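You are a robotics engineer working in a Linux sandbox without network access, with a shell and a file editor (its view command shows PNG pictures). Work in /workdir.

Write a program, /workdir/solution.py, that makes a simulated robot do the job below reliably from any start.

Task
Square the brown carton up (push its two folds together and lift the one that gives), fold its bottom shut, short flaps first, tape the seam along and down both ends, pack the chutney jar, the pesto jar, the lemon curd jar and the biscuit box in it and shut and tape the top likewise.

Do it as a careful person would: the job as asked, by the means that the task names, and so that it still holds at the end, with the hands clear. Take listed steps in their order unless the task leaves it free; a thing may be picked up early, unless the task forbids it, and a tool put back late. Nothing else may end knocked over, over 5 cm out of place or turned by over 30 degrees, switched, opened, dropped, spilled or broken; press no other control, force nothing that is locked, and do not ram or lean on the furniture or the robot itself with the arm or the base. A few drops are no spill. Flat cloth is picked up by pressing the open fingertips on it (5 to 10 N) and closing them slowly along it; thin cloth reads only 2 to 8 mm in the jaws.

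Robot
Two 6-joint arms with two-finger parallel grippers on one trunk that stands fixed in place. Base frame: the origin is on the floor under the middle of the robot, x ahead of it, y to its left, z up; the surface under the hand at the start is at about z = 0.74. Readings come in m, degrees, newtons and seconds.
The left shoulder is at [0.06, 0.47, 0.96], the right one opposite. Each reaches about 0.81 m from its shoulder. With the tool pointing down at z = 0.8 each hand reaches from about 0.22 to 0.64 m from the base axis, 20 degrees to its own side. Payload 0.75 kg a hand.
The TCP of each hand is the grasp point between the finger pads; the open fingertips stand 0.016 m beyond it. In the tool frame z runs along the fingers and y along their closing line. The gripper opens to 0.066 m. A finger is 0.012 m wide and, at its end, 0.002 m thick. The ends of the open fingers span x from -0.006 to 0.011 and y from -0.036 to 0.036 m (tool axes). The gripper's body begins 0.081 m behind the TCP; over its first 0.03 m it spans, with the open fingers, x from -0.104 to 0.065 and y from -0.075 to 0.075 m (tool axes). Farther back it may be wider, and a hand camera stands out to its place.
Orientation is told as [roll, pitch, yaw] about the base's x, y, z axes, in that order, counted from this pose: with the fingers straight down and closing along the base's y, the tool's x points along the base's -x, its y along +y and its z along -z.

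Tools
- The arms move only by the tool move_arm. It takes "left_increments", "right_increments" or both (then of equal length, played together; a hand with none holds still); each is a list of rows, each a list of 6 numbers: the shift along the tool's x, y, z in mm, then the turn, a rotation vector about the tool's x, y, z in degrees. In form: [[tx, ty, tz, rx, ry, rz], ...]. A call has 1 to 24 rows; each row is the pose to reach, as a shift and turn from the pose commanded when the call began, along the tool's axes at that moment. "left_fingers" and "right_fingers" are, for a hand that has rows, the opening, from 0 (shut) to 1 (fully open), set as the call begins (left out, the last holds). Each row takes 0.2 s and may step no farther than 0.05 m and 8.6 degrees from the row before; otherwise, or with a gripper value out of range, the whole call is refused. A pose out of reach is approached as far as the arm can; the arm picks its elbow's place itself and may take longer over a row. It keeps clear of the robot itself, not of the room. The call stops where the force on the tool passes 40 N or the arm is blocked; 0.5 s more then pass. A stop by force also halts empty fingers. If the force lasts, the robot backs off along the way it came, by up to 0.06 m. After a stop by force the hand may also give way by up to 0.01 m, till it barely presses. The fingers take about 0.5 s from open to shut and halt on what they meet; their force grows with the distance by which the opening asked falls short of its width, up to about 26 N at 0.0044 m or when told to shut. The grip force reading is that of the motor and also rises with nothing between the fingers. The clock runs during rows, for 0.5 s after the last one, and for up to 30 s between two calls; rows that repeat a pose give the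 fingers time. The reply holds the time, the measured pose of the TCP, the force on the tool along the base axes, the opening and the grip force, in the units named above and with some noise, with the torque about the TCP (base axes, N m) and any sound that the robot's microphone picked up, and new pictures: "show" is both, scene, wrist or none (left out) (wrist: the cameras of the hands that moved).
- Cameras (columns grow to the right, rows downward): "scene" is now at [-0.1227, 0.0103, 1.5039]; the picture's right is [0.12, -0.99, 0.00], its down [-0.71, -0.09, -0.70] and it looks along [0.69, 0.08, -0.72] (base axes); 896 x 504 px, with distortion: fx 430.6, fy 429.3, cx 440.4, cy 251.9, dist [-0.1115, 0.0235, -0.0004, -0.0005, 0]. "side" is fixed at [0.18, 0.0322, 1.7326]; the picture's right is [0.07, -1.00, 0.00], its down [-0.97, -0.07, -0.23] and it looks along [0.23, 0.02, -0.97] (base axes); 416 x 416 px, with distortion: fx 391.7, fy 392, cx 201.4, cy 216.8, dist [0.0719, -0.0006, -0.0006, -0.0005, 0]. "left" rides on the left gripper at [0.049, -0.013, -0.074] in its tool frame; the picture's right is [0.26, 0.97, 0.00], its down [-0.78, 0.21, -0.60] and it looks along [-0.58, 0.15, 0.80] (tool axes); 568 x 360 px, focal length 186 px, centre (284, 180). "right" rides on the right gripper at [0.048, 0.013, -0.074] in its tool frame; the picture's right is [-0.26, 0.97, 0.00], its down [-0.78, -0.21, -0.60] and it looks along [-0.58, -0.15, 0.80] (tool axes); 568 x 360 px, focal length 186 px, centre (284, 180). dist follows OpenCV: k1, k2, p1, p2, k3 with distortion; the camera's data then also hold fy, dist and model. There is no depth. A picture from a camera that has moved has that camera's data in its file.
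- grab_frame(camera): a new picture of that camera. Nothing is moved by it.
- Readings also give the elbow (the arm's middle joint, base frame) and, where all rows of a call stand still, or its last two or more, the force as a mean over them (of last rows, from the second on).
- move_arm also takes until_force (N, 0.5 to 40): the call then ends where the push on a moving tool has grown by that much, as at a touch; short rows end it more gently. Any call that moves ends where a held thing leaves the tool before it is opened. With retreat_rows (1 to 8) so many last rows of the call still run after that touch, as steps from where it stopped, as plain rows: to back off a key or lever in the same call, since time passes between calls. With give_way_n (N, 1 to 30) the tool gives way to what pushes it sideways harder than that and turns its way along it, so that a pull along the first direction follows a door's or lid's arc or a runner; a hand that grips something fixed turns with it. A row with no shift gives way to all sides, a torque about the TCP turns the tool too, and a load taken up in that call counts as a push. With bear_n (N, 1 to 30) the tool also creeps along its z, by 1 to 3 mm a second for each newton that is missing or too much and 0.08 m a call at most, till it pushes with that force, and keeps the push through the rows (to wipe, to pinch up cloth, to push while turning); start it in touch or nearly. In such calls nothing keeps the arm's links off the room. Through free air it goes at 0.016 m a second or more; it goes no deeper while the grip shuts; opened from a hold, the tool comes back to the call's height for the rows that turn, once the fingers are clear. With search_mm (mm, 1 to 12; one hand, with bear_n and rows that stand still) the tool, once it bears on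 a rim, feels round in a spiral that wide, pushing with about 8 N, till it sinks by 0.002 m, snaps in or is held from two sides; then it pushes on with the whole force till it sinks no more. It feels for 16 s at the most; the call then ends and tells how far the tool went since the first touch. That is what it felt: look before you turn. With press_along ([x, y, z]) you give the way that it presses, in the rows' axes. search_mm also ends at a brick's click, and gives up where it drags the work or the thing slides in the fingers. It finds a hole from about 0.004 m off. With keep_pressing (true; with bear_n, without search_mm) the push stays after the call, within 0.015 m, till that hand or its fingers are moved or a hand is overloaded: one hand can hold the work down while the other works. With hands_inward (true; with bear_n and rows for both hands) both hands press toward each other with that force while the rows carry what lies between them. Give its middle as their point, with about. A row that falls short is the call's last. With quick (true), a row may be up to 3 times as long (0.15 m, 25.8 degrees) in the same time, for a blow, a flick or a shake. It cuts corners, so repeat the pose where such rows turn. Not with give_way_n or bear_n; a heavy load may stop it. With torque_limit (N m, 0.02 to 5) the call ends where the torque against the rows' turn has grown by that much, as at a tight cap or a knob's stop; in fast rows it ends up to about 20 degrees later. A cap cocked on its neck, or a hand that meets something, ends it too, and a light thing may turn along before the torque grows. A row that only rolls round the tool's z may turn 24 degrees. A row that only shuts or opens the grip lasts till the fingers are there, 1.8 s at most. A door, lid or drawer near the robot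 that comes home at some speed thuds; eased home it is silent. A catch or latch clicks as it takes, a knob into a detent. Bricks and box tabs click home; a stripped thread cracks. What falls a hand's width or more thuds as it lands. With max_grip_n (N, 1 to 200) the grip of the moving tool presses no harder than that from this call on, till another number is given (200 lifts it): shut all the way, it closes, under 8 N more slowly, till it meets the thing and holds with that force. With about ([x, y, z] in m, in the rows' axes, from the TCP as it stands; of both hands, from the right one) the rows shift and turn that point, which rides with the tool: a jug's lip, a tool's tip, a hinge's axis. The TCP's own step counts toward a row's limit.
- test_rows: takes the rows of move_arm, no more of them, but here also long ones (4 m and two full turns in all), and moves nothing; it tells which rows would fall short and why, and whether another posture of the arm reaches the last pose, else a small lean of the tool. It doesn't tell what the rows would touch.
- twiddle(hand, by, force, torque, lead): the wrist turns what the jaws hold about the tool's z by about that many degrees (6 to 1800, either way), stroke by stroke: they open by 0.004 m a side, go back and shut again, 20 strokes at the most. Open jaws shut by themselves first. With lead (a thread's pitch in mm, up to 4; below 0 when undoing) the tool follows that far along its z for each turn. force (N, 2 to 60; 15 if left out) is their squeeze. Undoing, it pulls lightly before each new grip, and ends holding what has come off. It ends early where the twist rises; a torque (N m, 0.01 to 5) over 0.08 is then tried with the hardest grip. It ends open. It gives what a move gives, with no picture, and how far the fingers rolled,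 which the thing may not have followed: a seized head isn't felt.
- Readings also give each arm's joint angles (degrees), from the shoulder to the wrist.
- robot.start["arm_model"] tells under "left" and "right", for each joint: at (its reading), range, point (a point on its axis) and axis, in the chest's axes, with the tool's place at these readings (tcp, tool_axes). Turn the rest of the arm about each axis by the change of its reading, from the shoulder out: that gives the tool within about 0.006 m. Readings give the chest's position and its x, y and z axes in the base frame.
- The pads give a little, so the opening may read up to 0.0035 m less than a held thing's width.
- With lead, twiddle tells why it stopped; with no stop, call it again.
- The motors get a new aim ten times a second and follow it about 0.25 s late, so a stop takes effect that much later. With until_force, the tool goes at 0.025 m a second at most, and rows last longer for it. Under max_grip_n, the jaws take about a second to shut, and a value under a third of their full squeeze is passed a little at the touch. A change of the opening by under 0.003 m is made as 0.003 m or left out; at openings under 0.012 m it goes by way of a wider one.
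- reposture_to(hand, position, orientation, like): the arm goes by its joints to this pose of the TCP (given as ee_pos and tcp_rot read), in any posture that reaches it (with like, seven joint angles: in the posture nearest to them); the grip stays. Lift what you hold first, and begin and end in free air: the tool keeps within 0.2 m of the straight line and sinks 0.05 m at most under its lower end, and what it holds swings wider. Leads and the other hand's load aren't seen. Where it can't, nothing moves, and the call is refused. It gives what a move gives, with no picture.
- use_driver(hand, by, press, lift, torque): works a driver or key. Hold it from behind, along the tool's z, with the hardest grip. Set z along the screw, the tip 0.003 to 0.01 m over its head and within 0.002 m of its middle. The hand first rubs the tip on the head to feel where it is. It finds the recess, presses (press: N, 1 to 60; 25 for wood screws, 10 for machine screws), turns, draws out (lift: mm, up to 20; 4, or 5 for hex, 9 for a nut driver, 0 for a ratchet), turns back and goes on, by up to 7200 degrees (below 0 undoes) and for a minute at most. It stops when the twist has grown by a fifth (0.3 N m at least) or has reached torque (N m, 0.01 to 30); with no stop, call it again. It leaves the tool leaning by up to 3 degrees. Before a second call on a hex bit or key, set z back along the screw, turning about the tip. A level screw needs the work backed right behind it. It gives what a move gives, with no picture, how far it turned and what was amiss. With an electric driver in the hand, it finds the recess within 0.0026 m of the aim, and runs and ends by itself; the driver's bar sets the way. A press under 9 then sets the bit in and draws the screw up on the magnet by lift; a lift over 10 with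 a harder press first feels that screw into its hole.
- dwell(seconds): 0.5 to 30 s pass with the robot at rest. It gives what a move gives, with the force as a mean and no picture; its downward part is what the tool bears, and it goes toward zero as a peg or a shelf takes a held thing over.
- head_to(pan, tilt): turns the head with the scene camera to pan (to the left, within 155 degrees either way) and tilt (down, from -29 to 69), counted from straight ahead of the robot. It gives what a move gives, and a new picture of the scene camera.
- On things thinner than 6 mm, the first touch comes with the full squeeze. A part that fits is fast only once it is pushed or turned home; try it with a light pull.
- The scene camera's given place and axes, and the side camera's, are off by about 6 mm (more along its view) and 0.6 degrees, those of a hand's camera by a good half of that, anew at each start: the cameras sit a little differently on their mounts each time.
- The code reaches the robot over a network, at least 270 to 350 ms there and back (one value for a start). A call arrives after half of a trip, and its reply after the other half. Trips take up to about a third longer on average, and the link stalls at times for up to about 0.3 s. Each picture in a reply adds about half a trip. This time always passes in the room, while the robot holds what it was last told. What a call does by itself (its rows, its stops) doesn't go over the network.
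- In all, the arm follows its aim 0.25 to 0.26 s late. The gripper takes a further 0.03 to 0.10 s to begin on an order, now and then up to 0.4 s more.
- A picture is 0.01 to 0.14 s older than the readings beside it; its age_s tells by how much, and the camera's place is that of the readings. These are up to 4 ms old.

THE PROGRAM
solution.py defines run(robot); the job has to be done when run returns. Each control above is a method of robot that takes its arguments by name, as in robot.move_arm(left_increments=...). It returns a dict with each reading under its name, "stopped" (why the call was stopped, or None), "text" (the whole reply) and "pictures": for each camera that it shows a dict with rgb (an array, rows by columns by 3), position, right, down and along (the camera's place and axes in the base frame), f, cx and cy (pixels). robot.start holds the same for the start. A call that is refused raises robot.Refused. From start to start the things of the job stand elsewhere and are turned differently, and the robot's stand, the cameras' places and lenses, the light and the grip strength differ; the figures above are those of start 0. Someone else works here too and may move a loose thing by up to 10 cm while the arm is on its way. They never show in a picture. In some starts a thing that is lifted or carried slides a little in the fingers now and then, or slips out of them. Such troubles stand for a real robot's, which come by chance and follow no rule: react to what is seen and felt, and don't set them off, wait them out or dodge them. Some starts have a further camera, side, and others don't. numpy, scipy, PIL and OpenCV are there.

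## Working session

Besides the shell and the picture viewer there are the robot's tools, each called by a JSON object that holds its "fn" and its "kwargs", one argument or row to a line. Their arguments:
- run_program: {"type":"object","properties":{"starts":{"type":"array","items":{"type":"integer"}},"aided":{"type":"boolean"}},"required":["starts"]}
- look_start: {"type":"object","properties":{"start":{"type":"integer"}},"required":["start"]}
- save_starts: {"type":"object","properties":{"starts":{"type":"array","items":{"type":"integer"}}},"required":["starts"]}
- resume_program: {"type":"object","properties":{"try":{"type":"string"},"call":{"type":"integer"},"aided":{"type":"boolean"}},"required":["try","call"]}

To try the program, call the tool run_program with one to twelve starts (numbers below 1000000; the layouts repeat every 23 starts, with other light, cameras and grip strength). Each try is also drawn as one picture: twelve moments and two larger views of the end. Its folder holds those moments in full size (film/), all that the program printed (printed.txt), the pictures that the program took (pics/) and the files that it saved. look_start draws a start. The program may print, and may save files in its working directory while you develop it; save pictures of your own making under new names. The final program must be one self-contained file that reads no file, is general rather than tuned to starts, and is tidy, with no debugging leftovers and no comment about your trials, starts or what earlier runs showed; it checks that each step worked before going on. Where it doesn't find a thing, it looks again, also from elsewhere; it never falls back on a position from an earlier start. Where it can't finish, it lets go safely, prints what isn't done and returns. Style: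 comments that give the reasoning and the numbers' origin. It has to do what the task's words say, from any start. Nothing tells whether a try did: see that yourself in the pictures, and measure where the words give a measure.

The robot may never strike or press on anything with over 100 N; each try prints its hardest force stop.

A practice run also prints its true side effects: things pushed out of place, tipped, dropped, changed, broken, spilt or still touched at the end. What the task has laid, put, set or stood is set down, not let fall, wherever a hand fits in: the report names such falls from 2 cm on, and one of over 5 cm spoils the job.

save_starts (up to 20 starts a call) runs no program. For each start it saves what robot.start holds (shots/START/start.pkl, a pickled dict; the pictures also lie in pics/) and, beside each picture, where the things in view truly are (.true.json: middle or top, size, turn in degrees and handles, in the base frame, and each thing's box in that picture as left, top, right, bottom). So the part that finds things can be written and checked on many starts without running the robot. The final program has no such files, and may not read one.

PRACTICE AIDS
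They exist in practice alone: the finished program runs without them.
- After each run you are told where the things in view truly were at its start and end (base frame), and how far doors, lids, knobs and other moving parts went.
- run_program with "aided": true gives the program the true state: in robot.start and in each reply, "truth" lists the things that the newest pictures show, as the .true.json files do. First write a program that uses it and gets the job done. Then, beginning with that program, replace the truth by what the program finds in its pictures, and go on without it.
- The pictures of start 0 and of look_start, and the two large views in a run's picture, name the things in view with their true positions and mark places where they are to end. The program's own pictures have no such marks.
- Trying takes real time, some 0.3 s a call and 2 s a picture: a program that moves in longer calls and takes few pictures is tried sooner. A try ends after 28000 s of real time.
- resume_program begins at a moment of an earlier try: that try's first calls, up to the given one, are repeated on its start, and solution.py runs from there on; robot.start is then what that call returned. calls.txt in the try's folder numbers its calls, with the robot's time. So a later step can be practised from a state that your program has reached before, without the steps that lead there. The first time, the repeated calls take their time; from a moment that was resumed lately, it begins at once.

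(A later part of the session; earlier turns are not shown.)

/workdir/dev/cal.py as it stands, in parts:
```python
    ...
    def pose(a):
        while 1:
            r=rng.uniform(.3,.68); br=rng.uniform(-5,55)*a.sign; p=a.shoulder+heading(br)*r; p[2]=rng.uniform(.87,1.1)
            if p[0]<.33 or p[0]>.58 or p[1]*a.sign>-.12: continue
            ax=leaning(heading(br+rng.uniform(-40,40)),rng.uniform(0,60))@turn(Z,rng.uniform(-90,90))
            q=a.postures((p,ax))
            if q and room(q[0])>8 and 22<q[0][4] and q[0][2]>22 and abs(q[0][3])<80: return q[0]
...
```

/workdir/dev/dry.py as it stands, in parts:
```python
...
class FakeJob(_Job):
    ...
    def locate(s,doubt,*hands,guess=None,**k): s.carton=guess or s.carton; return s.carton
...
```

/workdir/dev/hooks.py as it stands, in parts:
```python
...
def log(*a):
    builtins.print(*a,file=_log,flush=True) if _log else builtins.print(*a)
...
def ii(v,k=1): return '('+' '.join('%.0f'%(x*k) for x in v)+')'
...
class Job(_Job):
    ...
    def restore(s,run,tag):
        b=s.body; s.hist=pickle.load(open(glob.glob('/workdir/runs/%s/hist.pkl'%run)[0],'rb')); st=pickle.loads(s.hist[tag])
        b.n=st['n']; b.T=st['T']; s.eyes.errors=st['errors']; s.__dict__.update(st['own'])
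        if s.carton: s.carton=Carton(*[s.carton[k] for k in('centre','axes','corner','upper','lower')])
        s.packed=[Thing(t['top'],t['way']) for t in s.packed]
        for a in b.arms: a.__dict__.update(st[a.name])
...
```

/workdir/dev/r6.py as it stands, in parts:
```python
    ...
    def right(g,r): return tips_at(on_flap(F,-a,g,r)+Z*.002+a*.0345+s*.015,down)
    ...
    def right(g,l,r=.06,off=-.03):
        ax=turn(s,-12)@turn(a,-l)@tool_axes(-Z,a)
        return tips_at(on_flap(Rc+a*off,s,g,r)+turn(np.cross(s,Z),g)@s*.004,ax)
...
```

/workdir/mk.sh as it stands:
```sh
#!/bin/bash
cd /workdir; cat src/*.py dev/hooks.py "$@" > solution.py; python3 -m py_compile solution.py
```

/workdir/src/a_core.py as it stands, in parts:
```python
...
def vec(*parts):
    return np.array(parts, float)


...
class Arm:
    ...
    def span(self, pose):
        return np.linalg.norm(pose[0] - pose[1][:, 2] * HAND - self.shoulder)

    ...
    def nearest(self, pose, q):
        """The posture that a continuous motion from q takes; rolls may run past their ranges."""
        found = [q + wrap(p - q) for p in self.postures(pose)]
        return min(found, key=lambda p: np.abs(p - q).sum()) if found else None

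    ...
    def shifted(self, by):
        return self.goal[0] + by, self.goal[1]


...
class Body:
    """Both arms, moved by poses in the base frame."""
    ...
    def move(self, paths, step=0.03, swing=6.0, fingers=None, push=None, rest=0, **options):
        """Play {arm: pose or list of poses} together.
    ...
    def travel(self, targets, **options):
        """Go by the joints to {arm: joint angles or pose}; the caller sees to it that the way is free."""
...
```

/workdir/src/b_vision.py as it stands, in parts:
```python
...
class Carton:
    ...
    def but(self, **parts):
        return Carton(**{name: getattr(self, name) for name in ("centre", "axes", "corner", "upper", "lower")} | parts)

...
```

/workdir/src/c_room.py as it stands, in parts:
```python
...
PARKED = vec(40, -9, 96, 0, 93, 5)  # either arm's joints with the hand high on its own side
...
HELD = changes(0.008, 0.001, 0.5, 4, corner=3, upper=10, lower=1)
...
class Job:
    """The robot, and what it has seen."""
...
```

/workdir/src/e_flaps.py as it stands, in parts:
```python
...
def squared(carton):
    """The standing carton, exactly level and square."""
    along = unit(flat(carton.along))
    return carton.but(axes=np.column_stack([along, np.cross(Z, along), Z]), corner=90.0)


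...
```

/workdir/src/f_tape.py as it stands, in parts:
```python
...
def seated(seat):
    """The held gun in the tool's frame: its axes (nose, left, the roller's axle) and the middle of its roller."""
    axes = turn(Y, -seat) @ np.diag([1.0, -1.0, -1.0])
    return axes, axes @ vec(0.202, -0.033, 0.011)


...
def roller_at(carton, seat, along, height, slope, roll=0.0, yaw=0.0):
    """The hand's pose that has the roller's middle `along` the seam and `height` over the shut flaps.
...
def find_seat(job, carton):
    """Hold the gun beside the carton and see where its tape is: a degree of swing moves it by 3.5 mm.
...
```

```bash
cd /workdir && ./TR 111_start52 884 897 | cut -c1-150; echo; ./TT 111_start52 718 735 | cut -c1-120;  ./TT 111_start52 801 850 | sed -E 's/ C [0-9]+ -?[0-9]+ [0-9]+//' | cut -c1-110; sed -n 115,143p runs/111_start52/log.txt | cut -c1-200
```

```text
884 fold_right_flap:1573 r(314 -151 912) lag(4 3 32) F(0 -0 2)
885 fold_right_flap:1574 r(311 -154 863) lag(8 6 31) F(0 1 2)
886 fold_right_flap:1574 r(319 -149 884) lag(-0 2 11) F(0 1 -5)
887 fold_right_flap:1577 r(330 -128 887) lag(-2 -2 11) F(-5 -4 0)
888 fold_right_flap:1577 r(335 -118 886) lag(-2 -5 11) F(-4 -4 0)
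889 fold_right_flap:1577 r(339 -112 881) lag(-2 -3 14) F(-5 -4 0)
890 fold_right_flap:1577 r(342 -107 874) lag(-0 -0 17) F(-4 -5 1)
891 fold_right_flap:1577 r(347 -98 861) lag(1 2 22) F(-6 -6 2)
892 fold_right_flap:1577 r(351 -91 847) lag(2 5 23) F(-5 -7 5)
893 fold_right_flap:1577 r(357 -83 844) lag(-1 3 13) F(-8 -13 19)
894 fold_right_flap:1577 r(365 -74 847) lag(-7 -3 -5) F(2 2 2)
895 let_go:2121 l(356 -41 849) lag(-2 2 -3) F(1 -2 0) r(365 -74 848) lag(0 0 -1) F(2 1 -1)
896 let_go:2124 l(371 -5 1022) lag(1 -0 -12) F(1 -2 -4) r(361 -101 1012) lag(-0 0 -5) F(1 0 -5)
897 let_go:2127 l(298 272 1071) lag(1 -2 -6) F(5 -4 3)

720 18 F(12 -1 -4) g21.6 lz 40  r(437 -205 919) lag 
721 18 F(11 0 -4) g21.6 lz 5  r(445 -222 855) lag 
723 51 F(-15 -3 -4) g21.6 lz 7 C 362 -38 158 T(-146 3 -47) R(-143 3 -47) G(-145 1 -40) p122 
725 52 F(35 8 -14) g21.6 lz 36 C 362 -38 158 T(-129 9 -75) R(-126 11 -73) G(-132 1 -40) p123 
727 52 F(2 1 -3) g21.6 lz 37 C 362 -38 158 T(-129 9 -74) R(-125 10 -74) G(-132 1 -40) p123 
729 17 F(-9 -2 -4) g21.6 lz 109  r(456 -118 754) lag 
730 17 F(11 -2 -6) g21.6 lz -9  r(392 -280 853) lag 
735 89 F(1 -1 -8) g21.6 lz 6  r(562 -268 887) lag 
803 18 F(12 -2 -4) g21.6 lz 41  r(438 -206 919) lag 
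804 18 F(12 0 -5) g21.6 lz 6  r(447 -225 853) lag 
806 51 F(-15 -3 -4) g21.6 lz 5 T(-147 3 -47) R(-145 5 -45) G(-145 2 -40) p121 
808 52 F(36 8 -14) g21.6 lz 35 T(-126 11 -76) R(-125 11 -72) G(-132 2 -40) p123 
810 52 F(16 4 -7) g21.6 lz 26 T(-131 6 -67) R(-128 9 -65) G(-132 2 -40) p122 
812 55 F(17 3 -8) g21.6 lz 31 T(-125 13 -72) R(-124 11 -69) G(-128 2 -40) p123 
814 57 F(20 0 -6) g21.9 lz 31 T(-116 12 -78) R(-108 13 -70) G(-112 1 -40) p120 r
816 55 F(-14 -3 -4) g21.9 lz 31 T(-133 11 -61) R(-125 11 -52) G(-128 2 -23) p120 
818 57 F(19 0 -6) g21.9 lz 36 T(-116 15 -67) R(-107 15 -58) G(-112 1 -23) p120 
820 55 F(-14 -2 -3) g21.9 lz 36 T(-132 15 -65) R(-123 16 -56) G(-128 2 -23) p121 
822 57 F(21 -0 -6) g22.4 lz 37 T(-116 17 -72) R(-102 17 -57) G(-112 1 -23) p118 
824 55 F(-13 -3 -3) g21.9 lz 38 T(-131 18 -68) R(-123 16 -58) G(-128 2 -23) p121 
826 57 F(21 2 -6) g23.2 lz 41 T(-116 11 -80) R(-97 12 -61) G(-113 0 -23) p117 
828 55 F(-13 -3 -4) g21.9 lz 42 T(-130 16 -52) R(-126 14 -42) G(-129 0 -3) p122 
830 57 F(21 1 -5) g22.1 lz 45 T(-118 16 -60) R(-109 15 -46) G(-113 0 -3) p120 
832 55 F(-13 -3 -4) g21.9 lz 43 T(-131 16 -55) R(-126 14 -43) G(-129 0 -3) p121 
834 57 F(21 1 -6) g22.7 lz 48 T(-117 14 -66) R(-104 13 -48) G(-114 0 -3) p119 
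836 55 F(-13 -3 -3) g21.9 lz 45 T(-131 16 -58) R(-125 13 -45) G(-130 0 -3) p121 
838 57 F(21 1 -6) g23.5 lz 48 T(-116 11 -70) R(-98 12 -47) G(-114 0 -3) p117 
840 60 F(-14 -2 -4) g21.9 lz 47 T(-125 18 -58) R(-123 14 -46) G(-127 0 -3) p122 
842 61 F(14 5 -4) g21.9 lz 67 T(-116 22 -46) R(-112 15 -35) G(-94 -0 22) p99 
844 61 F(8 0 -8) g21.9 lz 48 T(-118 22 -34) R(-109 17 -25) G(-94 -0 22) p83 
846 63 F(12 6 -3) g21.9 lz 52 T(-117 27 -53) R(-108 25 -42) G(-92 -0 8) p83 
848 64 F(5 -4 -2) g25.4 lz 52 T(-115 13 -64) R(-76 13 -46) G(-24 -14 8) p86 
850 17 F(10 4 -4) g21.6 lz 37  r(324 -271 854) lag snap
STOPPED 729 stopped in row 4 (right hand): the force on the tool passed its limit at 40 N (the readings are from after the let_go:2117
== let_go'''' call 729 t 1372
#745 seal:1819 sh(92) T (362 -38 792) yaw 158 tilt 0 c93 u(89 89 53 53) | d(0 -6 -5) r(-1 0 -1) c-0 u(-8 -11 0 0)
== fold_flaps''' call 745 t 1420
== fold_left_flap''' call 745 t 1420
#746 fold_left_flap:1541 sh(93) T (362 -38 792) yaw 158 tilt 0 c93 u(89 89 53 53) | d(0 -6 -5) r(-1 1 -1) c-0 u(-8 -12 0 0)
#759 fold_left_flap:1554 sh(89) T (362 -38 792) yaw 158 tilt 0 c93 u(89 89 53 73) | d(0 -6 -5) r(-0 0 -1) c-0 u(-9 -12 0 -0)
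#765 fold_right_flap:1564 sh(89) T (362 -38 792) yaw 158 tilt 0 c93 u(90 90 53 90) | d(0 -6 -5) r(-1 0 -0) c-0 u(-9 -15 0 -0)
#778 hold_seam:1590 sh(87) T (362 -38 792) yaw 158 tilt 0 c92 u(90 90 90 90) | d(0 -6 -5) r(-0 0 -1) c-0 u(-10 -17 0 -0)
#788 hold_seam:1609 sh(81) T (363 -38 792) yaw 158 tilt 0 c92 u(90 90 90 90) | d(-0 -6 -5) r(-1 0 -0) c-0 u(0 -4 0 -0)
== take_gun''' call 788 t 1489
#800 gun i 49 48 47 tool(7 -0 -6) seat 50.6 -10.5 gap 21.6
== lay_tape''' call 801 t 1518
#802 lay_tape:1737 sh(81) T (364 -39 792) yaw 158 tilt 0 c92 u(90 90 90 90) | d(-0 -6 -5) r(-0 0 -1) c-0 u(0 -4 0 -0)
#805 seat 52.4 dz -12 12 112 112 tool(2 3 -12) seat 50.6 -10.3
  [814] heard: rip
** 849 While shutting and taping the top: the tape does not take. seal:1823 lay_tape:1766
== let_go''''' call 849 t 1584
  [850] heard: snap
#863 seal:1819 sh(92) T (340 -42 792) yaw 151 tilt 0 c92 u(89 89 53 53) | d(1 -6 -5) r(-0 0 -1) c0 u(-6 -12 1 0)
== fold_flaps'''' call 863 t 1629
== fold_left_flap'''' call 863 t 1629
#864 fold_left_flap:1541 sh(92) T (340 -42 792) yaw 151 tilt 0 c92 u(89 89 53 53) | d(1 -6 -5) r(-0 0 -1) c0 u(-5 -14 1 0)
#877 fold_left_flap:1554 sh(91) T (340 -42 792) yaw 151 tilt 0 c92 u(89 89 53 61) | d(0 -6 -5) r(-0 0 -1) c1 u(-6 -14 1 0)
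#883 fold_right_flap:1564 sh(89) T (340 -42 792) yaw 151 tilt 0 c92 u(90 90 53 90) | d(0 -6 -5) r(-1 0 -1) c0 u(-7 -18 1 0)
STOPPED 894 stopped in row 2 (right hand): the force on the tool passed its limit at 40 N (the readings are from after the fold_right_flap:1577
** 894 While shutting and taping the top: stopped in row 2 (right hand): the force on the tool passed its limit at 40 N. seal:1823 fold_flaps:1621 fold_right_flap:1577 push_flap:1522 move:294 send:320
== let_go'''''' call 894 t 1680
** 900 NOT DONE shutting and taping the top
```

```bash
cd /workdir && ls runs/111_start52; sed -n '640,647p' runs/111_start52/calls.txt | cut -c1-400; grep -h "STOPPED" runs/1[01]*/log.txt | sed -E 's/STOPPED [0-9]+ //; s/row [0-9]+//' | sort | uniq -c | sort -rn | cut -c1-200 | head -20
```

```text
calls.txt
film
film.png
fits.pkl
hist.pkl
log.txt
pics
printed.txt
solution.py
trace.txt
640 1200.5 s move_arm
641 1200.8 s grab_frame
642 1202.2 s move_arm
643 1202.5 s grab_frame
644 1204.0 s move_arm
645 1204.4 s grab_frame
646 1206.4 s move_arm
647 1210.9 s move_arm
      3 stopped in  (right hand): the force on the tool passed its limit at 48 N (the readings are from after the pop_open:1183
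      3 stopped in  (right hand): the force on the tool passed its limit at 40 N (the readings are from after the let_go:2075
      2 stopped in  (right hand): the force on the tool passed its limit at 47 N (the readings are from after the pop_open:1183
      2 stopped in  (right hand): the force on the tool passed its limit at 40 N (the readings are from after the let_go:2117
      2 stopped in  (right hand): the force on the tool passed its limit at 40 N (the readings are from after the lay_tape:1752
      2 stopped in  (right hand): the force on the tool passed its limit at 40 N (the readings are from after the lay_tape:1722
      1 stopped in  (right hand): the held thing left the tool; the commanded pose is now the measured one return_gun:1664
      1 stopped in  (right hand): the force on the tool passed its limit at 64 N (the readings are from after the pop_open:1183
      1 stopped in  (right hand): the force on the tool passed its limit at 63 N (the readings are from after the pop_open:1183
      1 stopped in  (right hand): the force on the tool passed its limit at 52 N (the readings are from after the pop_open:1183
      1 stopped in  (right hand): the force on the tool passed its limit at 47 N (the readings are from after th return_gun:1588
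      1 stopped in  (right hand): the force on the tool passed its limit at 45 N (the readings are from after the pop_open:1183
      1 stopped in  (right hand): the force on the tool passed its limit at 44 N (the readings are from after the pop_open:1183
      1 stopped in  (right hand): the force on the tool passed its limit at 43 N (the readings are from after the fold_short_flaps:1409
      1 stopped in  (right hand): the force on the tool passed its limit at 41 N (the readings are from after the pop_open:1183
      1 stopped in  (right hand): the force on the tool passed its limit at 41 N (the readings are from after the pop_open:1139
      1 stopped in  (right hand): the force on the tool passed its limit at 40 N (the readings are from after the run:2316
      1 stopped in  (right hand): the force on the tool passed its limit at 40 N (the readings are from after the lay_tape:1586
      1 stopped in  (right hand): the force on the tool passed its limit at 40 N (the readings are from after the fold_right_flap:1577
      1 stopped in  (right hand): the force on the tool passed its limit at 40 N (the readings are from after the fold_right_flap:1463
```

```bash
cd /workdir
grep -n "== " runs/111_start52/log.txt | sed -n 12,20p; cat > dev/u2.py <<'E'
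def run(robot):
    global JOB; JOB=job=Job(robot); job.restore('111_start52',"lay_tape'")
    body=job.body; left,right=body.arms
    oc=Body.call
    def call(s,name,**k):
        r=oc(s,name,**k)
        if name in('move_arm','dwell'):
            log(s.n,'q',ii(right.told_joints,10),'cmd',ii(right.nearest(right.sent,right.told_joints),10),'F',ii(right.force),'lag',ii(right.lag,1000),'t',r['time_s'])
            if s.n in full: log(r['text'])
        return r
    Body.call=call
    carton = squared(job.locate(HELD, guess=job.carton.but(upper=90)))
    full=()
    seat = find_seat(job, carton)
    right.nose = seated(seat)[1]
    stance=(121,-14,-4)
    log(right.span(roller_at(carton, seat, -0.128, 0, *stance)))
    body.move({right: [roller_at(carton, seat, -.145,-.04,*stance)]}, step=.02, swing=3)
    body.call('dwell',seconds=2)
    full=(body.n+1,)
    try:
        body.move({right: roller_at(carton, seat, -0.132, -0.04, *stance)})
        for i in range(3): body.call('dwell',seconds=1)
        body.move({right: right.goal})
        body.move({right: roller_at(carton, seat, -0.145, -0.04, *stance)})
        body.move({right: right.shifted(carton.side*.1+Z*.05)})
        body.move({right: right.shifted(carton.side*.1+Z*.05)})
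        body.travel({right: PARKED})
    except Failed as e: log(e)
    job.body.call('head_to',pan=150,tilt=-25)
E
./mk.sh dev/x.py dev/u2.py
```

```text
67:== pack call 410 t 774
72:== let_go call 502 t 947
73:== pack' call 507 t 959
76:== fold_flaps' call 548 t 1039
77:== fold_short_flaps' call 548 t 1039
83:== fold_left_flap' call 578 t 1088
89:== take_gun' call 622 t 1156
91:== lay_tape' call 635 t 1185
96:== let_go' call 645 t 1204
```

{"fn": "resume_program", "kwargs": {
  "try": "111_start52",
  "call": 635,
  "aided": true
}}

```text
start 52: the program ran to its end; ended at 1218 s after 14 calls; force stops 1, the hardest at 40 N; side effects: carton back top is still touched; carton front top is still touched; tape gun is still touched; picture: runs/112_start52/film.png
truly, at the start (base frame, m): brown carton middle [0.491, -0.074, 0.742], turned -82.0 degrees; chutney jar middle [0.434, 0.15, 0.778], turned -102.0 degrees; brown carton inside top [0.447, -0.081, 0.818], turned -82.0 degrees; pesto jar middle [0.514, 0.145, 0.778], turned -93.0 degrees; lemon curd jar middle [0.594, 0.14, 0.778], turned -84.0 degrees; biscuit box middle [0.673, 0.135, 0.774], turned -94.0 degrees; brown carton left bottom flap middle [0.404, -0.062, 0.748], turned to 0.0 degrees (shut 90.0, open 0.0); brown carton front bottom flap middle [0.403, -0.087, 0.742], turned to 0.0 degrees (shut 90.0, open 0.0); brown carton left wall middle [0.488, -0.05, 0.748], turned to 2.0 degrees (shut 90.0, open 0.0); brown carton back bottom flap middle [0.425, -0.236, 0.751], turned to 0.0 degrees (shut 90.0, open 0.0); brown carton back wall middle [0.513, -0.223, 0.751], turned to 178.0 degrees (shut 90.0, open 0.0); pantry tray middle [0.562, 0.142, 0.746], turned -94.0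 degrees; brown carton left top flap middle [0.572, -0.037, 0.748], turned to 0.0 degrees (shut 90.0, open 0.0); brown carton front top flap middle [0.579, -0.061, 0.742], turned to 0.0 degrees (shut 90.0, open 0.0); brown carton back top flap middle [0.601, -0.21, 0.751], turned to 0.0 degrees (shut 90.0, open 0.0); yellow napkin middle [0.521, 0.499, 0.742], its own corners [[0.7, 0.323, 0.74], [0.7, 0.677, 0.74], [0.34, 0.673, 0.74], [0.34, 0.324, 0.74]], 100% lying open
truly, at the end (base frame, m): brown carton middle [0.388, 0.035, 0.792], turned -23.0 degrees; chutney jar middle [0.425, -0.051, 0.782], turned -133.0 degrees; brown carton inside top [0.359, -0.036, 0.748], turned -23.0 degrees; pesto jar middle [0.364, -0.08, 0.781], turned 175.0 degrees; lemon curd jar middle [0.296, -0.052, 0.782], turned -177.0 degrees; biscuit box middle [0.359, -0.002, 0.776], turned -110.0 degrees; brown carton left top flap middle [0.303, -0.011, 0.839], turned to 89.6 degrees (shut 90.0, open 0.0); brown carton front top flap middle [0.374, 0.0, 0.844], turned to 88.0 degrees (shut 90.0, open 0.0); brown carton left wall middle [0.268, 0.002, 0.792], turned to 87.4 degrees (shut 90.0, open 0.0); brown carton back top flap middle [0.35, -0.074, 0.844], turned to 88.2 degrees (shut 90.0, open 0.0); red tape gun middle [0.573, -0.19, 0.853], turned 143.0 degrees; brown carton left bottom flap middle [0.303, -0.011, 0.745], turned to 89.7 degrees (shut 90.0, open 0.0); brown carton back wall middle [0.335, -0.109, 0.792], turned to 92.6 degrees (shut 90.0, open 0.0); brown carton right top flap middle [0.42, -0.063, 0.839], turned to 89.7 degrees (shut 90.0, open 0.0); brown carton front bottom flap middle [0.374, 0.0, 0.742], turned to 90.0 degrees (shut 90.0, open 0.0);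 brown carton back bottom flap middle [0.35, -0.074, 0.742], turned to 90.0 degrees (shut 90.0, open 0.0)
truly, parts that move: brown carton left bottom flap turns from 90 (shut) to 0 (open) degrees: 0 at the start, -1.3 to 97.2 on the way, 89.7 at the end; brown carton front bottom flap turns from 90 (shut) to 0 (open) degrees: 0 at the start, -32.7 to 90.3 on the way, 90 at the end; brown carton left wall turns from 90 (shut) to 0 (open) degrees: 2 at the start, 2 to 135 on the way, 87.4 at the end; brown carton back bottom flap turns from 90 (shut) to 0 (open) degrees: 0 at the start, -15 to 90.3 on the way, 90 at the end; brown carton back wall turns from 90 (shut) to 0 (open) degrees: 178 at the start, 45 to 178 on the way, 92.6 at the end; brown carton left top flap turns from 90 (shut) to 0 (open) degrees: 0 at the start, -31.1 to 106.7 on the way, 89.6 at the end; brown carton front top flap turns from 90 (shut) to 0 (open) degrees: 0 at the start, -38.4 to 90.3 on the way, 88 at the end; brown carton back top flap turns from 90 (shut) to 0 (open) degrees: 0 at the start, -38 to 90.3 on the way, 88.2 at the end
```

```bash
cd /workdir && cat runs/112_start52/log.txt | cut -c1-330
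```

```text
#636 run:2349 sh(82) T (361 -37 792) yaw 157 tilt 0 c93 u(90 90 90 90) | d(0 -6 -4) r(-0 0 -0) c-0 u(0 -4 0 -0)
637 q (-25 222 801 414 742 135) cmd (-64 231 674 60 767 1565) F (12 0 -5) lag (-15 72 41) t 1192.9
638 q (1 198 875 637 725 -750) cmd (-22 194 802 426 739 139) F (12 -1 -4) lag (-1 3 7) t 1197.2
#639 seat 53.9 dz -17 13 112 112 tool(-0 2 -16) seat 51.1 -9.9
0.5631586724584965
640 q (118 495 506 620 747 -574) cmd (5 171 875 650 723 -752) F (-15 -3 -3) lag (-1 -1 5) t 1200.3
641 q (118 495 504 620 747 -573) cmd (118 480 504 626 748 -571) F (-12 -3 -4) lag (-2 -1 5) t 1203.2
642 q (125 492 557 622 729 -589) cmd (118 480 504 626 748 -571) F (33 7 -12) lag (-1 1 31) t 1204.4
time_s: 1204.4
left_ee_pos: [0.3009, -0.0083, 0.8629]
left_tcp_rot: [0.7, -34.6, -24.2]
left_wrist_force: [-4.2, 8.6, 22.2]
left_moment: [-0.29, 0.26, -0.13]
left_finger_gap: 0.0656
left_gripper_force: 0.0
left_joint angles: [72.5, 30.2, 0.0, 92.4, -41.1, 41.1, 76.2]
left_elbow: [0.1211, 0.277, 1.1891]
right_ee_pos: [0.5996, -0.1775, 0.933]
right_tcp_rot: [46.8, -42.4, 33.4]
right_wrist_force: [33.1, 6.7, -12.5]
right_moment: [-0.2, -0.01, 0.17]
right_finger_gap: 0.0216
right_gripper_force: 32.1
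right_joint angles: [12.5, 49.2, 0.0, 55.7, 62.2, 72.9, -58.9]
right_elbow: [0.3201, -0.413, 1.111]
right joints allow a turn about the tool's z of: [230.0, -110.0]
chest position: [-0.0001, 0.0003, 0.9599]
chest axes: [[1.0, 0.0, 0.0002], [0.0, 1.0, -0.0002], [-0.0002, 0.0002, 1.0]]
head pan, tilt: [-5.0, 51.9]
643 q (125 491 562 624 726 -591) cmd (126 432 568 636 724 -593) F (34 7 -13) lag (-0 1 33) t 1206.3
644 q (125 490 563 624 726 -591) cmd (126 432 568 636 724 -593) F (32 7 -13) lag (-0 0 32) t 1208.3
645 q (125 489 563 624 726 -591) cmd (126 432 568 636 724 -593) F (31 7 -14) lag (-0 0 31) t 1210.2
646 q (125 489 564 624 726 -591) cmd (126 432 568 636 724 -593) F (28 6 -12) lag (-0 0 31) t 1211.3
647 q (113 492 511 617 746 -579) cmd (126 432 568 636 724 -593) F (-14 -2 -4) lag (-3 5 7) t 1212.5
STOPPED 648 stopped in row 3 (right hand): the force on the tool passed its limit at 40 N (the readings are from after the run:2363
648 q (89 489 589 613 760 -617) cmd (115 480 504 626 748 -571) F (-7 -1 -4) lag (-24 -59 95) t 1214.0
stopped in row 3 (right hand): the force on the tool passed its limit at 40 N
```

```bash
cd /workdir && for r in runs/111_start*; do echo $r $(grep -h "lay_tape:1752" $r/trace.txt | awk '{print $1,$6,$7,$8,$9,$10,$11}' | sed 's/lag//' | tr '\n' ';'); done | cut -c1-330; grep -n "" runs/111_start52/trace.txt | sed -n '/:850 /,/:884 /p' | grep " r(" | cut -d: -f2- | sed -E 's/ l\([^r]*//' | cut -c1-100
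```

```text
runs/111_start47 282 (-0 -0 6) F(16 2 -4);284 (1 -0 4) F(12 2 -6);
runs/111_start48 292 (-1 0 7) F(17 2 -4);294 (1 -0 3) F(13 1 -6);
runs/111_start49 310 (1 0 8) F(18 3 -4);312 (-1 -1 -2) F(0 -1 -8);651 (-2 2 8) F(15 4 -6);653 (-0 1 1) F(16 3 -7);
runs/111_start52 275 (-2 1 9) F(18 3 -3);277 (-1 -0 4) F(15 2 -6);642 (-1 1 32) F(33 7 -12);644 (3 1 43) F(-11 -3 -4);725 (1 2 36) F(35 8 -14);727 (2 1 37) F(2 1 -3);808 (2 2 35) F(36 8 -14);810 (1 0 26) F(16 4 -7);
runs/111_start53 278 (1 1 8) F(16 2 -4);280 (1 -0 2) F(2 -0 -9);644 (0 1 8) F(16 4 -6);646 (1 0 2) F(13 3 -8);
runs/111_start57
runs/111_start62 369 (0 0 8) F(17 0 -5);371 (-1 -1 -2) F(10 0 -7);
runs/111_start67 293 (-2 -0 9) F(15 2 -4);295 (2 -1 2) F(14 2 -4);376 (-1 3 9) F(14 0 -3);378 (0 1 2) F(12 1 -5);720 (1 1 9) F(15 3 -6);722 (1 1 5) F(3 1 -8);
850 let_go:2117 r(324 -271 854) lag(-8 0 37) F(10 4 -4) g21.6 q5 72
854 return_gun:1689 r(568 -256 859) lag(33 -102 2) F(-9 -1 -7) g21.6 q5 76
855 return_gun:1689 r(708 -517 804) lag(1 4 37) F(-11 1 -6) g21.6 q5 78
856 return_gun:1691 r(525 -536 740) lag(2 8 12) F(-5 2 30) g21.9 q5 40
857 return_gun:1692 r(527 -553 740) lag(0 25 12) F(2 -4 22) g65.1 q5 39
858 return_gun:1694 r(524 -535 872) lag(2 7 30) F(1 0 -4) g65.9 q5 62
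859 return_gun:1695 r(448 -364 955) lag(-150 94 111) F(8 2 1) g65.9 q5 77
860 return_gun:1695 r(315 -274 1033) lag(-18 4 33) F(4 4 1) g65.9 q5 92
861 return_gun:1695 r(304 -271 1039) lag(-7 0 27) F(6 4 2) g65.9 q5 93
878 fold_left_flap:1556 r(301 -283 1140) lag(-13 -4 26) F(-5 -4 -5) g65.9 q5 112
882 fold_right_flap:1563 r(265 -352 1168) lag(-17 -5 19) F(5 3 4) g0.0 q5 118
884 fold_right_flap:1573 r(314 -151 912) lag(4 3 32) F(0 -0 2) g0.0 q5 27
```

```bash
cd /workdir && cat > dev/u2.py <<'E'
def run(robot):
    global JOB; JOB=job=Job(robot); job.restore('111_start52',"lay_tape'")
    body=job.body; left,right=body.arms
    right.nose = seated(50)[1]
    def show(tag):
        log('%-12s'%tag,'q',ii(right.told_joints[:3],10),'cmd',ii(right.nearest(right.sent,right.told_joints)[:3],10),'F',ii(right.force),'lag',ii(right.lag,1000),'span %.3f'%right.span(right.goal),'z %.3f'%(right.pose[0]+right.pose[1]@right.nose)[2])
    try:
      for q2,q3 in ((35,70),(40,66),(40,50),(44,60),(44,50),(47,56),(47,50),(50,50),(50,40)):
        q=vec(0,q2,q3,62,74,-58)
        body.travel({right:q-vec(0,10,0,0,0,0)}); body.travel({right:q},rest=2); show('at %d %d'%(q2,q3))
        body.travel({right:q-vec(0,2.9,0,0,0,0)}); show(' lift')
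    except Failed as e: log(e)
    job.body.call('head_to',pan=150,tilt=-25)
E
./mk.sh dev/x.py dev/u2.py
```

```text
(no output)
```

{"fn": "resume_program", "kwargs": {
  "try": "111_start52",
  "call": 635
}}

```text
start 52: the program ran to its end; ended at 1219 s after 15 calls; force stops 1, the hardest at 40 N; side effects: carton back top is still touched; carton front top is still touched; tape gun is still touched; picture: runs/113_start52/film.png
truly, at the start (base frame, m): brown carton middle [0.491, -0.074, 0.742], turned -82.0 degrees; chutney jar middle [0.434, 0.15, 0.778], turned -102.0 degrees; brown carton inside top [0.447, -0.081, 0.818], turned -82.0 degrees; pesto jar middle [0.514, 0.145, 0.778], turned -93.0 degrees; lemon curd jar middle [0.594, 0.14, 0.778], turned -84.0 degrees; biscuit box middle [0.673, 0.135, 0.774], turned -94.0 degrees; brown carton left bottom flap middle [0.404, -0.062, 0.748], turned to 0.0 degrees (shut 90.0, open 0.0); brown carton front bottom flap middle [0.403, -0.087, 0.742], turned to 0.0 degrees (shut 90.0, open 0.0); brown carton left wall middle [0.488, -0.05, 0.748], turned to 2.0 degrees (shut 90.0, open 0.0); brown carton back bottom flap middle [0.425, -0.236, 0.751], turned to 0.0 degrees (shut 90.0, open 0.0); brown carton back wall middle [0.513, -0.223, 0.751], turned to 178.0 degrees (shut 90.0, open 0.0); pantry tray middle [0.562, 0.142, 0.746], turned -94.0 degrees; brown carton left top flap middle [0.572, -0.037, 0.748], turned to 0.0 degrees (shut 90.0, open 0.0); brown carton front top flap middle [0.579, -0.061, 0.742], turned to 0.0 degrees (shut 90.0, open 0.0); brown carton back top flap middle [0.601, -0.21, 0.751], turned to 0.0 degrees (shut 90.0, open 0.0); yellow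 napkin middle [0.521, 0.499, 0.742], its own corners [[0.7, 0.323, 0.74], [0.7, 0.677, 0.74], [0.34, 0.673, 0.74], [0.34, 0.324, 0.74]], 100% lying open
truly, at the end (base frame, m): brown carton middle [0.388, 0.035, 0.792], turned -23.0 degrees; brown carton left top flap middle [0.303, -0.011, 0.839], turned to 89.6 degrees (shut 90.0, open 0.0); brown carton front top flap middle [0.374, 0.0, 0.844], turned to 88.0 degrees (shut 90.0, open 0.0); brown carton left wall middle [0.268, 0.002, 0.792], turned to 87.4 degrees (shut 90.0, open 0.0); brown carton back top flap middle [0.35, -0.074, 0.844], turned to 88.2 degrees (shut 90.0, open 0.0); red tape gun middle [0.644, -0.276, 0.923], turned 117.0 degrees; brown carton back wall middle [0.335, -0.109, 0.792], turned to 92.6 degrees (shut 90.0, open 0.0); brown carton right top flap middle [0.42, -0.063, 0.839], turned to 89.7 degrees (shut 90.0, open 0.0); brown carton right wall middle [0.456, -0.076, 0.792], turned to 87.4 degrees (shut 90.0, open 0.0); leaflet middle [0.877, -0.212, 0.873], turned -91.0 degrees; pantry tray middle [0.562, 0.142, 0.746], turned -94.0 degrees
truly, parts that move: brown carton left bottom flap turns from 90 (shut) to 0 (open) degrees: 0 at the start, 0 to 0 on the way, 0 at the end; brown carton front bottom flap turns from 90 (shut) to 0 (open) degrees: 0 at the start, 0 to 0 on the way, 0 at the end; brown carton left wall turns from 90 (shut) to 0 (open) degrees: 2 at the start, 2 to 87.4 on the way, 87.4 at the end; brown carton back bottom flap turns from 90 (shut) to 0 (open) degrees: 0 at the start, 0 to 0 on the way, 0 at the end; brown carton back wall turns from 90 (shut) to 0 (open) degrees: 178 at the start, 92.6 to 178 on the way, 92.6 at the end; brown carton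 left top flap turns from 90 (shut) to 0 (open) degrees: 0 at the start, 0 to 90 on the way, 89.6 at the end; brown carton front top flap turns from 90 (shut) to 0 (open) degrees: 0 at the start, 0 to 90.3 on the way, 88 at the end; brown carton back top flap turns from 90 (shut) to 0 (open) degrees: 0 at the start, 0 to 90.3 on the way, 88.2 at the end
```

```bash
cd /workdir && cat runs/113_start52/log.txt | cut -c1-200
```

```text
at 35 70     q (-2 356 698) cmd (-2 345 696) F (-7 0 -3) lag (0 -0 8) span 0.528 z 0.837
 lift        q (-3 330 697) cmd (-2 298 696) F (12 -0 -6) lag (-0 0 10) span 0.528 z 0.857
at 40 66     q (-3 403 654) cmd (-2 395 645) F (-12 0 -4) lag (-1 0 2) span 0.538 z 0.817
 lift        q (-1 376 653) cmd (-2 348 645) F (10 -0 -7) lag (-2 -1 4) span 0.538 z 0.838
at 40 50     q (-2 396 504) cmd (-2 394 485) F (-2 -0 -2) lag (1 -1 1) span 0.572 z 0.891
 lift        q (-2 382 490) cmd (-2 347 485) F (4 -0 -8) lag (-2 -1 7) span 0.572 z 0.913
at 44 60     q (-2 443 599) cmd (-2 435 596) F (-2 0 -1) lag (1 -1 5) span 0.552 z 0.806
 lift        q (-2 440 607) cmd (-2 387 596) F (37 0 -13) lag (3 -1 35) span 0.552 z 0.806
STOPPED 649 stopped in row 4 (right hand): the force on the tool passed its limit at 40 N (the readings are from after the run:2347
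stopped in row 4 (right hand): the force on the tool passed its limit at 40 N
```

```bash
cd /workdir && cat src/h_pack.py; ./TR 111_start52 410 548 | grep -E "take_thing|pack_next|put_back" | awk '{print}' | sed -E 's/ q5.*//' | awk -F'[()]' '{split($4,l," "); split($6,f," "); if (l[3]>8 || f[3]<-9) print}' | cut -c1-110
```

```text
# ----------------------------------------------------------------------------
# Packing, by the left hand.
# ----------------------------------------------------------------------------
# Places in the carton: along and across from its middle, then the hand's heading from the seam's, its tilt and
# its roll.  Found by a search for the widest gap (9 mm) between things, fingers, gripper and boards.
JAR_SLOTS = (-0.059, -0.015, -37, 12, -7), (-0.021, 0.034, -95, 21, -1), (0.059, 0.033, -93, 15, 9)
BISCUIT_SLOT = 0.022, -0.033, 1, -1, -9
DEPTH = 0.018  # of the fingertips below a thing's top


class Thing:
    """A jar, or with `way` for its long direction the biscuit box; `top` is the middle of its top."""

    def __init__(self, top, way=None):
        self.top, self.way = top, way
        self.jar = way is None
        self.width, self.height = JAR if self.jar else BISCUITS

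    def near(self, other, within):
        return self.jar == other.jar and np.linalg.norm(self.top - other.top) < within

    def posts(self):
        ends = [self.top] if self.jar else np.linspace(self.top - self.way * 0.025, self.top + self.way * 0.025, 3)
        return posts(ends, 0.027, self.top[2])


def things_in(job, view, around, half):
    """The things near `around` that are not in the carton."""
    found = [*map(Thing, find_jars(view, around, half)), *(Thing(*box) for box in find_biscuits(view, around, half))]
    return [thing for thing in found if (abs((thing.top - job.carton.centre) @ job.carton.axes)[:2] > (0.11, 0.085)).any()]


def sight_things(job):
    """The things still to pack, nearest to the left shoulder first.

    A thing counts once two pictures agree on its place; a pattern on the table shifts between them.
    """
    left, middle = job.body.left, job.tray.mean(0)
    things, seen, packed = [], [], sum(thing.jar for thing in job.packed)
    for swing, back in ((0, 0.14), (25, 0.1), (0, 0.2), (-25, 0.1), (0, 0.05), (25, 0.18)):
        out = turn(Z, swing) @ unit(flat(middle - left.shoulder))
        job.body.travel({left: tips_at(flat(middle) - out * back + Z * 1.0, leaning(out, 10))}, fingers={left: 1})
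        found = things_in(job, job.eyes.look("left"), middle, 0.27)
        for thing in found:
            if any(thing.near(other, 0.007) for other in seen):
                things = [other for other in things if not thing.near(other, 0.04)] + [thing]
        seen += found
        if len(things) + len(job.packed) >= 4 and sum(thing.jar for thing in things) + packed == 3:
            break
    return sorted(things, key=lambda thing: np.linalg.norm(thing.top - left.shoulder))


def holding(top, out, tilt):
    return tips_at(top - Z * DEPTH, leaning(out, tilt))


def elbow_room(job, pose, others):
    obstacles = np.vstack([posts([], 0, 0), *(other.posts() for other in others)])
    return min(0.012, *(leeway(job.body.left, (pose[0] + Z * up, pose[1]), obstacles, job.carton) for up in (0, 0.03)))


def thing_grasp(job, thing, tilt, others):
    """How good the best way to take a thing is, and the hand's heading and tilt for it: as near to `tilt` as may be."""
    out = bearing(thing.top - job.body.left.shoulder)
    yaws = range(-60, 61, 10) if thing.jar else [wrap(bearing(thing.way) - out, 180)]
    return max((elbow_room(job, holding(thing.top, heading(out + yaw), lean), others)
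                - 0.0004 * abs(lean - tilt) - 0.00003 * abs(yaw - 10), out + yaw, lean)
               for yaw in yaws for lean in range(tilt - 6, 58, 3))


def take_thing(job, thing, tilt, others):
    """Look again from ever closer, and grip.  Returns the hand's heading and tilt."""
    body, left = job.body, job.body.left
    _, yaw, lean = thing_grasp(job, thing, tilt, others)
    for stand_off in (0.09, 0.05):
        point, axes = holding(thing.top, heading(yaw), lean)
        over = point + unit(Z - axes[:, 2]) * stand_off, axes
        body.travel({left: over}, fingers={left: 1})
        body.settle(left)
        seen = [other for other in things_in(job, job.eyes.look("left"), thing.top, 0.08) if thing.near(other, 0.025)]
        if not seen:
            raise Failed("a thing is no longer where it was")
        thing.top, thing.way = seen[0].top, seen[0].way
        if not thing.jar:
            yaw += wrap(bearing(thing.way) - yaw, 180)
    body.move({left: holding(thing.top, heading(yaw), lean)}, step=0.012)
    body.grip({left: 0}, max_grip_n=200 if thing.jar else 12)  # a hard grip would dent the biscuit box
    job.carried = thing, left.goal
    check_hold(left, thing)
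    return yaw, lean


def check_hold(arm, thing):
    if abs(arm.gap + 0.0015 - thing.width) > 0.004:
        raise Failed("the left hand has no proper hold of what it is to pack")


def stand(job):
    """Let go of the thing that the left hand has stood on the tray."""
    body, left = job.body, job.body.left
    body.grip({left: 1}, max_grip_n=200)
    job.carried = None
    body.move({left: left.shifted(unit(Z - left.goal[1][:, 2]) * 0.06)})


def put_back(job):
    """Bring the carried thing back to where it was taken, if it is still in the hand."""
    body, left = job.body, job.body.left
    thing, (point, axes) = job.carried
    if left.gap > thing.width / 2:
        if np.linalg.norm(left.goal[0] - point) > 0.02:
            body.move({left: [(flat(left.goal[0]) + Z * 1.0, left.goal[1]), (flat(point) + Z * 1.0, axes)]}, step=0.015)
            body.place({left: (point + Z * 0.03, axes)}, step=0.015)
            body.feel({left: -Z}, 0.04, lag=0.003)
    stand(job)


def bring_nearer(job, thing, yaw, lean, tilt, others):
    """A far thing is only reached with a slanting hand: stand it on the tray's emptied part to take it anew."""
    body, left = job.body, job.body.left
    obstacles = np.vstack([posts([], 0, 0), *(other.posts() for other in others)])

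    def merit(top):
        return min(thing_grasp(job, Thing(top, thing.way), tilt, others)[0], distance(top[None] - Z, obstacles) - 0.035,
                   elbow_room(job, holding(top, heading(yaw), lean), others))

    top = max(flat(midline(job.tray, 0.12, 9)) + Z * thing.top[2], key=merit)
    body.move({left: [left.shifted(Z * 0.02), holding(top + Z * 0.02, heading(yaw), lean)]}, step=0.02)
    body.move({left: holding(top, heading(yaw), lean)}, step=0.008)
    stand(job)
    thing.top = top


def put_in(job, thing, slot):
    """Carry the held thing over the spread flaps and set it down in its place."""
    body, left = job.body, job.body.left
    along, across, yaw, tilt, roll = slot

    def hand(up):
        carton = squared(job.carton)
        lean = carton.axes @ turn(Z, yaw) @ turn(X, roll)
        floor = TABLE + 2 * BOARD + 0.001 + thing.width / 2 * abs(np.sin(np.radians(roll)))
        foot = flat(carton.centre) + carton.axes @ vec(along, across, floor + up)
        return tips_at(foot + lean @ Z * (thing.height - DEPTH), lean @ leaning(-X, tilt))

    middle = flat(job.carton.centre)
    near = unit(flat(left.shoulder - middle))
    body.move({left: [left.shifted(Z * 0.04), left.shifted(Z * 0.1 + unit(flat(left.shoulder - left.tips)) * 0.03)]}, step=0.015)
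    check_hold(left, thing)
    body.move({left: [(middle + near * 0.22 + Z * 1.0, left.goal[1]), (middle + near * 0.08 + Z * 1.0, hand(0)[1])]}, step=0.02)
    middle = flat(job.locate(STANDING).centre)
    body.move({left: (middle * 0.3 + flat(hand(0)[0]) * 0.7 + Z * 0.95, hand(0)[1])}, step=0.015)
    body.place({left: hand(0.085)}, step=0.012)
    check_hold(left, thing)
    body.move({left: hand(0.012)}, step=0.01)
    body.feel({left: -Z}, 0.024, lag=0.003)
    body.grip({left: min(1, (thing.width + 0.009) / 0.066)}, max_grip_n=200)
    job.packed.append(thing)
    job.carried = None
    body.move({left: [left.shifted(Z * 0.02 - left.goal[1][:, 2] * 0.02), ((middle + flat(hand(0)[0])) / 2 + Z * 0.94, hand(0)[1]),
                      (middle + near * 0.08 + Z * 0.97, hand(0)[1])]}, step=0.012)
    body.move({left: (middle + near * 0.18 + Z * 1.02, hand(0)[1])})


def pack_next(job):
    things = sight_things(job)
    if not things:
        raise Failed("not all things to pack are to be seen")
    thing, *others = things
    slot = JAR_SLOTS[sum(other.jar for other in job.packed)] if thing.jar else BISCUIT_SLOT
    yaw, lean = take_thing(job, thing, slot[3], others)
    if lean > slot[3] + 6:
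        bring_nearer(job, thing, yaw, lean, slot[3], others)
        take_thing(job, thing, slot[3], others)
    put_in(job, thing, slot)


def pack(job):
    while len(job.packed) < 4:
        pack_next(job)
    job.body.travel({job.body.left: PARKED})
```

```bash
cd /workdir && sed -i "s/job.restore('111_start52',\"lay_tape'\")/job.restore('111_start52','lay_tape')/" dev/u2.py && ./mk.sh dev/x.py dev/u2.py; grep -n "== lay_tape" runs/111_start52/log.txt
```

```text
37:== lay_tape call 268 t 487
91:== lay_tape' call 635 t 1185
109:== lay_tape'' call 718 t 1352
127:== lay_tape''' call 801 t 1518
```

{"fn": "resume_program", "kwargs": {
  "try": "111_start52",
  "call": 268
}}

```text
start 52: the program ran to its end; ended at 525 s after 18 calls; force stops 1, the hardest at 40 N; side effects: carton back bottom is still touched; carton front bottom is still touched; tape gun is still touched; picture: runs/114_start52/film.png
truly, at the start (base frame, m): brown carton middle [0.491, -0.074, 0.742], turned -82.0 degrees; chutney jar middle [0.434, 0.15, 0.778], turned -102.0 degrees; brown carton inside top [0.447, -0.081, 0.818], turned -82.0 degrees; pesto jar middle [0.514, 0.145, 0.778], turned -93.0 degrees; lemon curd jar middle [0.594, 0.14, 0.778], turned -84.0 degrees; biscuit box middle [0.673, 0.135, 0.774], turned -94.0 degrees; brown carton left bottom flap middle [0.404, -0.062, 0.748], turned to 0.0 degrees (shut 90.0, open 0.0); brown carton front bottom flap middle [0.403, -0.087, 0.742], turned to 0.0 degrees (shut 90.0, open 0.0); brown carton left wall middle [0.488, -0.05, 0.748], turned to 2.0 degrees (shut 90.0, open 0.0); brown carton back bottom flap middle [0.425, -0.236, 0.751], turned to 0.0 degrees (shut 90.0, open 0.0); brown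 carton back wall middle [0.513, -0.223, 0.751], turned to 178.0 degrees (shut 90.0, open 0.0); pantry tray middle [0.562, 0.142, 0.746], turned -94.0 degrees; brown carton left top flap middle [0.572, -0.037, 0.748], turned to 0.0 degrees (shut 90.0, open 0.0); brown carton front top flap middle [0.579, -0.061, 0.742], turned to 0.0 degrees (shut 90.0, open 0.0); brown carton back top flap middle [0.601, -0.21, 0.751], turned to 0.0 degrees (shut 90.0, open 0.0); yellow napkin middle [0.521, 0.499, 0.742], its own corners [[0.7, 0.323, 0.74], [0.7, 0.677, 0.74], [0.34, 0.673, 0.74], [0.34, 0.324, 0.74]], 100% lying open
truly, at the end (base frame, m): brown carton middle [0.408, 0.012, 0.866], turned 154.0 degrees; chutney jar middle [0.434, 0.15, 0.778], turned -102.0 degrees; pesto jar middle [0.514, 0.145, 0.778], turned -93.0 degrees; lemon curd jar middle [0.594, 0.14, 0.778], turned -84.0 degrees; biscuit box middle [0.673, 0.135, 0.774], turned -94.0 degrees; brown carton back bottom flap middle [0.351, -0.089, 0.92], turned to 86.1 degrees (shut 90.0, open 0.0); brown carton front bottom flap middle [0.391, -0.022, 0.919], turned to 87.1 degrees (shut 90.0, open 0.0); red tape gun middle [0.665, -0.276, 0.951], turned 111.0 degrees; brown carton back wall middle [0.334, -0.123, 0.866], turned to 92.6 degrees (shut 90.0, open 0.0); brown carton left bottom flap middle [0.429, -0.082, 0.913], turned to 89.6 degrees (shut 90.0, open 0.0); brown carton left wall middle [0.462, -0.101, 0.866], turned to 87.4 degrees (shut 90.0, open 0.0); brown carton back top flap middle [0.335, -0.121, 0.778], turned to 2.5 degrees (shut 90.0, open 0.0); brown carton front top flap middle [0.408, 0.012, 0.778], turned to 0.7 degrees (shut 90.0, open 0.0); brown carton left top flap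 middle [0.463, -0.101, 0.782], turned to -1.2 degrees (shut 90.0, open 0.0); leaflet middle [0.877, -0.212, 0.873], turned -91.0 degrees; pantry tray middle [0.562, 0.142, 0.746], turned -94.0 degrees
truly, parts that move: brown carton left bottom flap turns from 90 (shut) to 0 (open) degrees: 0 at the start, -1.3 to 97.2 on the way, 89.6 at the end; brown carton front bottom flap turns from 90 (shut) to 0 (open) degrees: 0 at the start, -32.7 to 90.3 on the way, 87.1 at the end; brown carton left wall turns from 90 (shut) to 0 (open) degrees: 2 at the start, 2 to 135 on the way, 87.4 at the end; brown carton back bottom flap turns from 90 (shut) to 0 (open) degrees: 0 at the start, -15 to 90.3 on the way, 86.1 at the end; brown carton back wall turns from 90 (shut) to 0 (open) degrees: 178 at the start, 45 to 178 on the way, 92.6 at the end; brown carton left top flap turns from 90 (shut) to 0 (open) degrees: 0 at the start, -1.3 to 0 on the way, -1.2 at the end; brown carton front top flap turns from 90 (shut) to 0 (open) degrees: 0 at the start, -3.2 to 5.8 on the way, 0.7 at the end; brown carton back top flap turns from 90 (shut) to 0 (open) degrees: 0 at the start, -2.5 to 5.5 on the way, 2.5 at the end
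```

```bash
cd /workdir && cat runs/114_start52/log.txt | cut -c1-200
```

```text
at 35 70     q (-3 354 707) cmd (-2 345 695) F (-12 0 -4) lag (2 1 10) span 0.528 z 0.836
 lift        q (-3 330 703) cmd (-2 298 695) F (2 -0 -8) lag (-0 1 12) span 0.528 z 0.856
at 40 66     q (-3 406 645) cmd (-2 395 645) F (-3 -1 -1) lag (-4 0 0) span 0.538 z 0.818
 lift        q (-3 387 639) cmd (-2 348 645) F (2 -1 -8) lag (-5 0 6) span 0.538 z 0.838
at 40 50     q (-2 401 492) cmd (-2 394 485) F (2 -0 -1) lag (-1 -1 -1) span 0.572 z 0.894
 lift        q (-2 384 492) cmd (-2 347 485) F (14 0 -6) lag (-4 -1 11) span 0.572 z 0.910
at 44 60     q (-1 445 602) cmd (-2 435 596) F (-13 -0 -3) lag (2 -1 10) span 0.552 z 0.803
 lift        q (-1 425 590) cmd (-2 387 596) F (2 0 -9) lag (-1 -1 11) span 0.552 z 0.826
at 44 50     q (-2 450 483) cmd (-2 434 485) F (-15 1 -6) lag (-3 -1 3) span 0.572 z 0.853
 lift        q (-3 449 479) cmd (-2 386 485) F (37 0 -9) lag (-7 -0 30) span 0.572 z 0.855
STOPPED 285 stopped in row 2 (right hand): the force on the tool passed its limit at 40 N (the readings are from after the run:2347
stopped in row 2 (right hand): the force on the tool passed its limit at 40 N
```

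```bash
cd /workdir && for s in 52 53 49 67 47; do echo $s; ./TR 111_start$s 380 640 | grep -E "bring_nearer|put_in:203[0-9]" | head -0; grep -E "bring_nearer|put_in" runs/111_start$s/trace.txt | awk '{k=$2; c[k]++; if(!(first)) first=k; if (k==first || k ~ /bring/) print}' | sed -E 's/ q5.*//' | cut -c1-90 | head -12; done
```

```text
52
423 put_in:2064 l(405 167 892) lag(3 -1 3) F(6 -6 -5) g50.8
450 put_in:2064 l(485 157 891) lag(1 0 4) F(8 -6 -5) g48.6
477 put_in:2064 l(563 150 890) lag(-1 1 5) F(13 -8 -4) g50.5
520 bring_nearer:2044 l(523 136 803) lag(0 -0 2) F(7 -6 -5) g43.5
521 bring_nearer:2045 l(523 136 785) lag(0 -1 1) F(-1 1 4) g43.5
532 put_in:2064 l(498 153 886) lag(-0 0 0) F(12 -8 -2) g43.5
53
426 put_in:2064 l(429 151 892) lag(2 1 3) F(8 -6 -4) g50.5
453 put_in:2064 l(508 163 890) lag(-0 -2 5) F(8 -6 -4) g47.7
480 put_in:2064 l(587 172 891) lag(-0 -1 4) F(15 -8 -2) g48.0
522 bring_nearer:2044 l(545 144 804) lag(2 0 2) F(12 -9 -4) g43.4
523 bring_nearer:2045 l(545 144 785) lag(2 1 1) F(0 -1 4) g43.4
534 put_in:2064 l(518 160 885) lag(1 1 1) F(13 -9 -1) g43.4
49
460 put_in:2064 l(310 172 884) lag(-1 -1 2) F(5 -6 -4) g43.2
487 put_in:2064 l(379 137 893) lag(1 -0 2) F(7 -8 -4) g51.0
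514 put_in:2064 l(448 99 890) lag(1 -0 5) F(8 -7 -4) g50.7
541 put_in:2064 l(518 59 891) lag(3 -0 4) F(13 -11 -3) g50.4
67
526 put_in:2064 l(325 223 885) lag(1 0 2) F(6 -6 -3) g43.3
553 put_in:2064 l(403 216 892) lag(1 -0 3) F(7 -5 -5) g50.5
580 put_in:2064 l(482 210 891) lag(1 -2 4) F(8 -6 -4) g51.0
608 put_in:2064 l(560 201 891) lag(1 -0 4) F(12 -7 -3) g50.5
47
431 put_in:2064 l(456 163 892) lag(0 -0 3) F(8 -6 -4) g50.3
459 put_in:2064 l(528 191 892) lag(0 -3 3) F(10 -5 -4) g48.4
486 put_in:2064 l(599 215 891) lag(1 -2 4) F(15 -7 -3) g49.1
```

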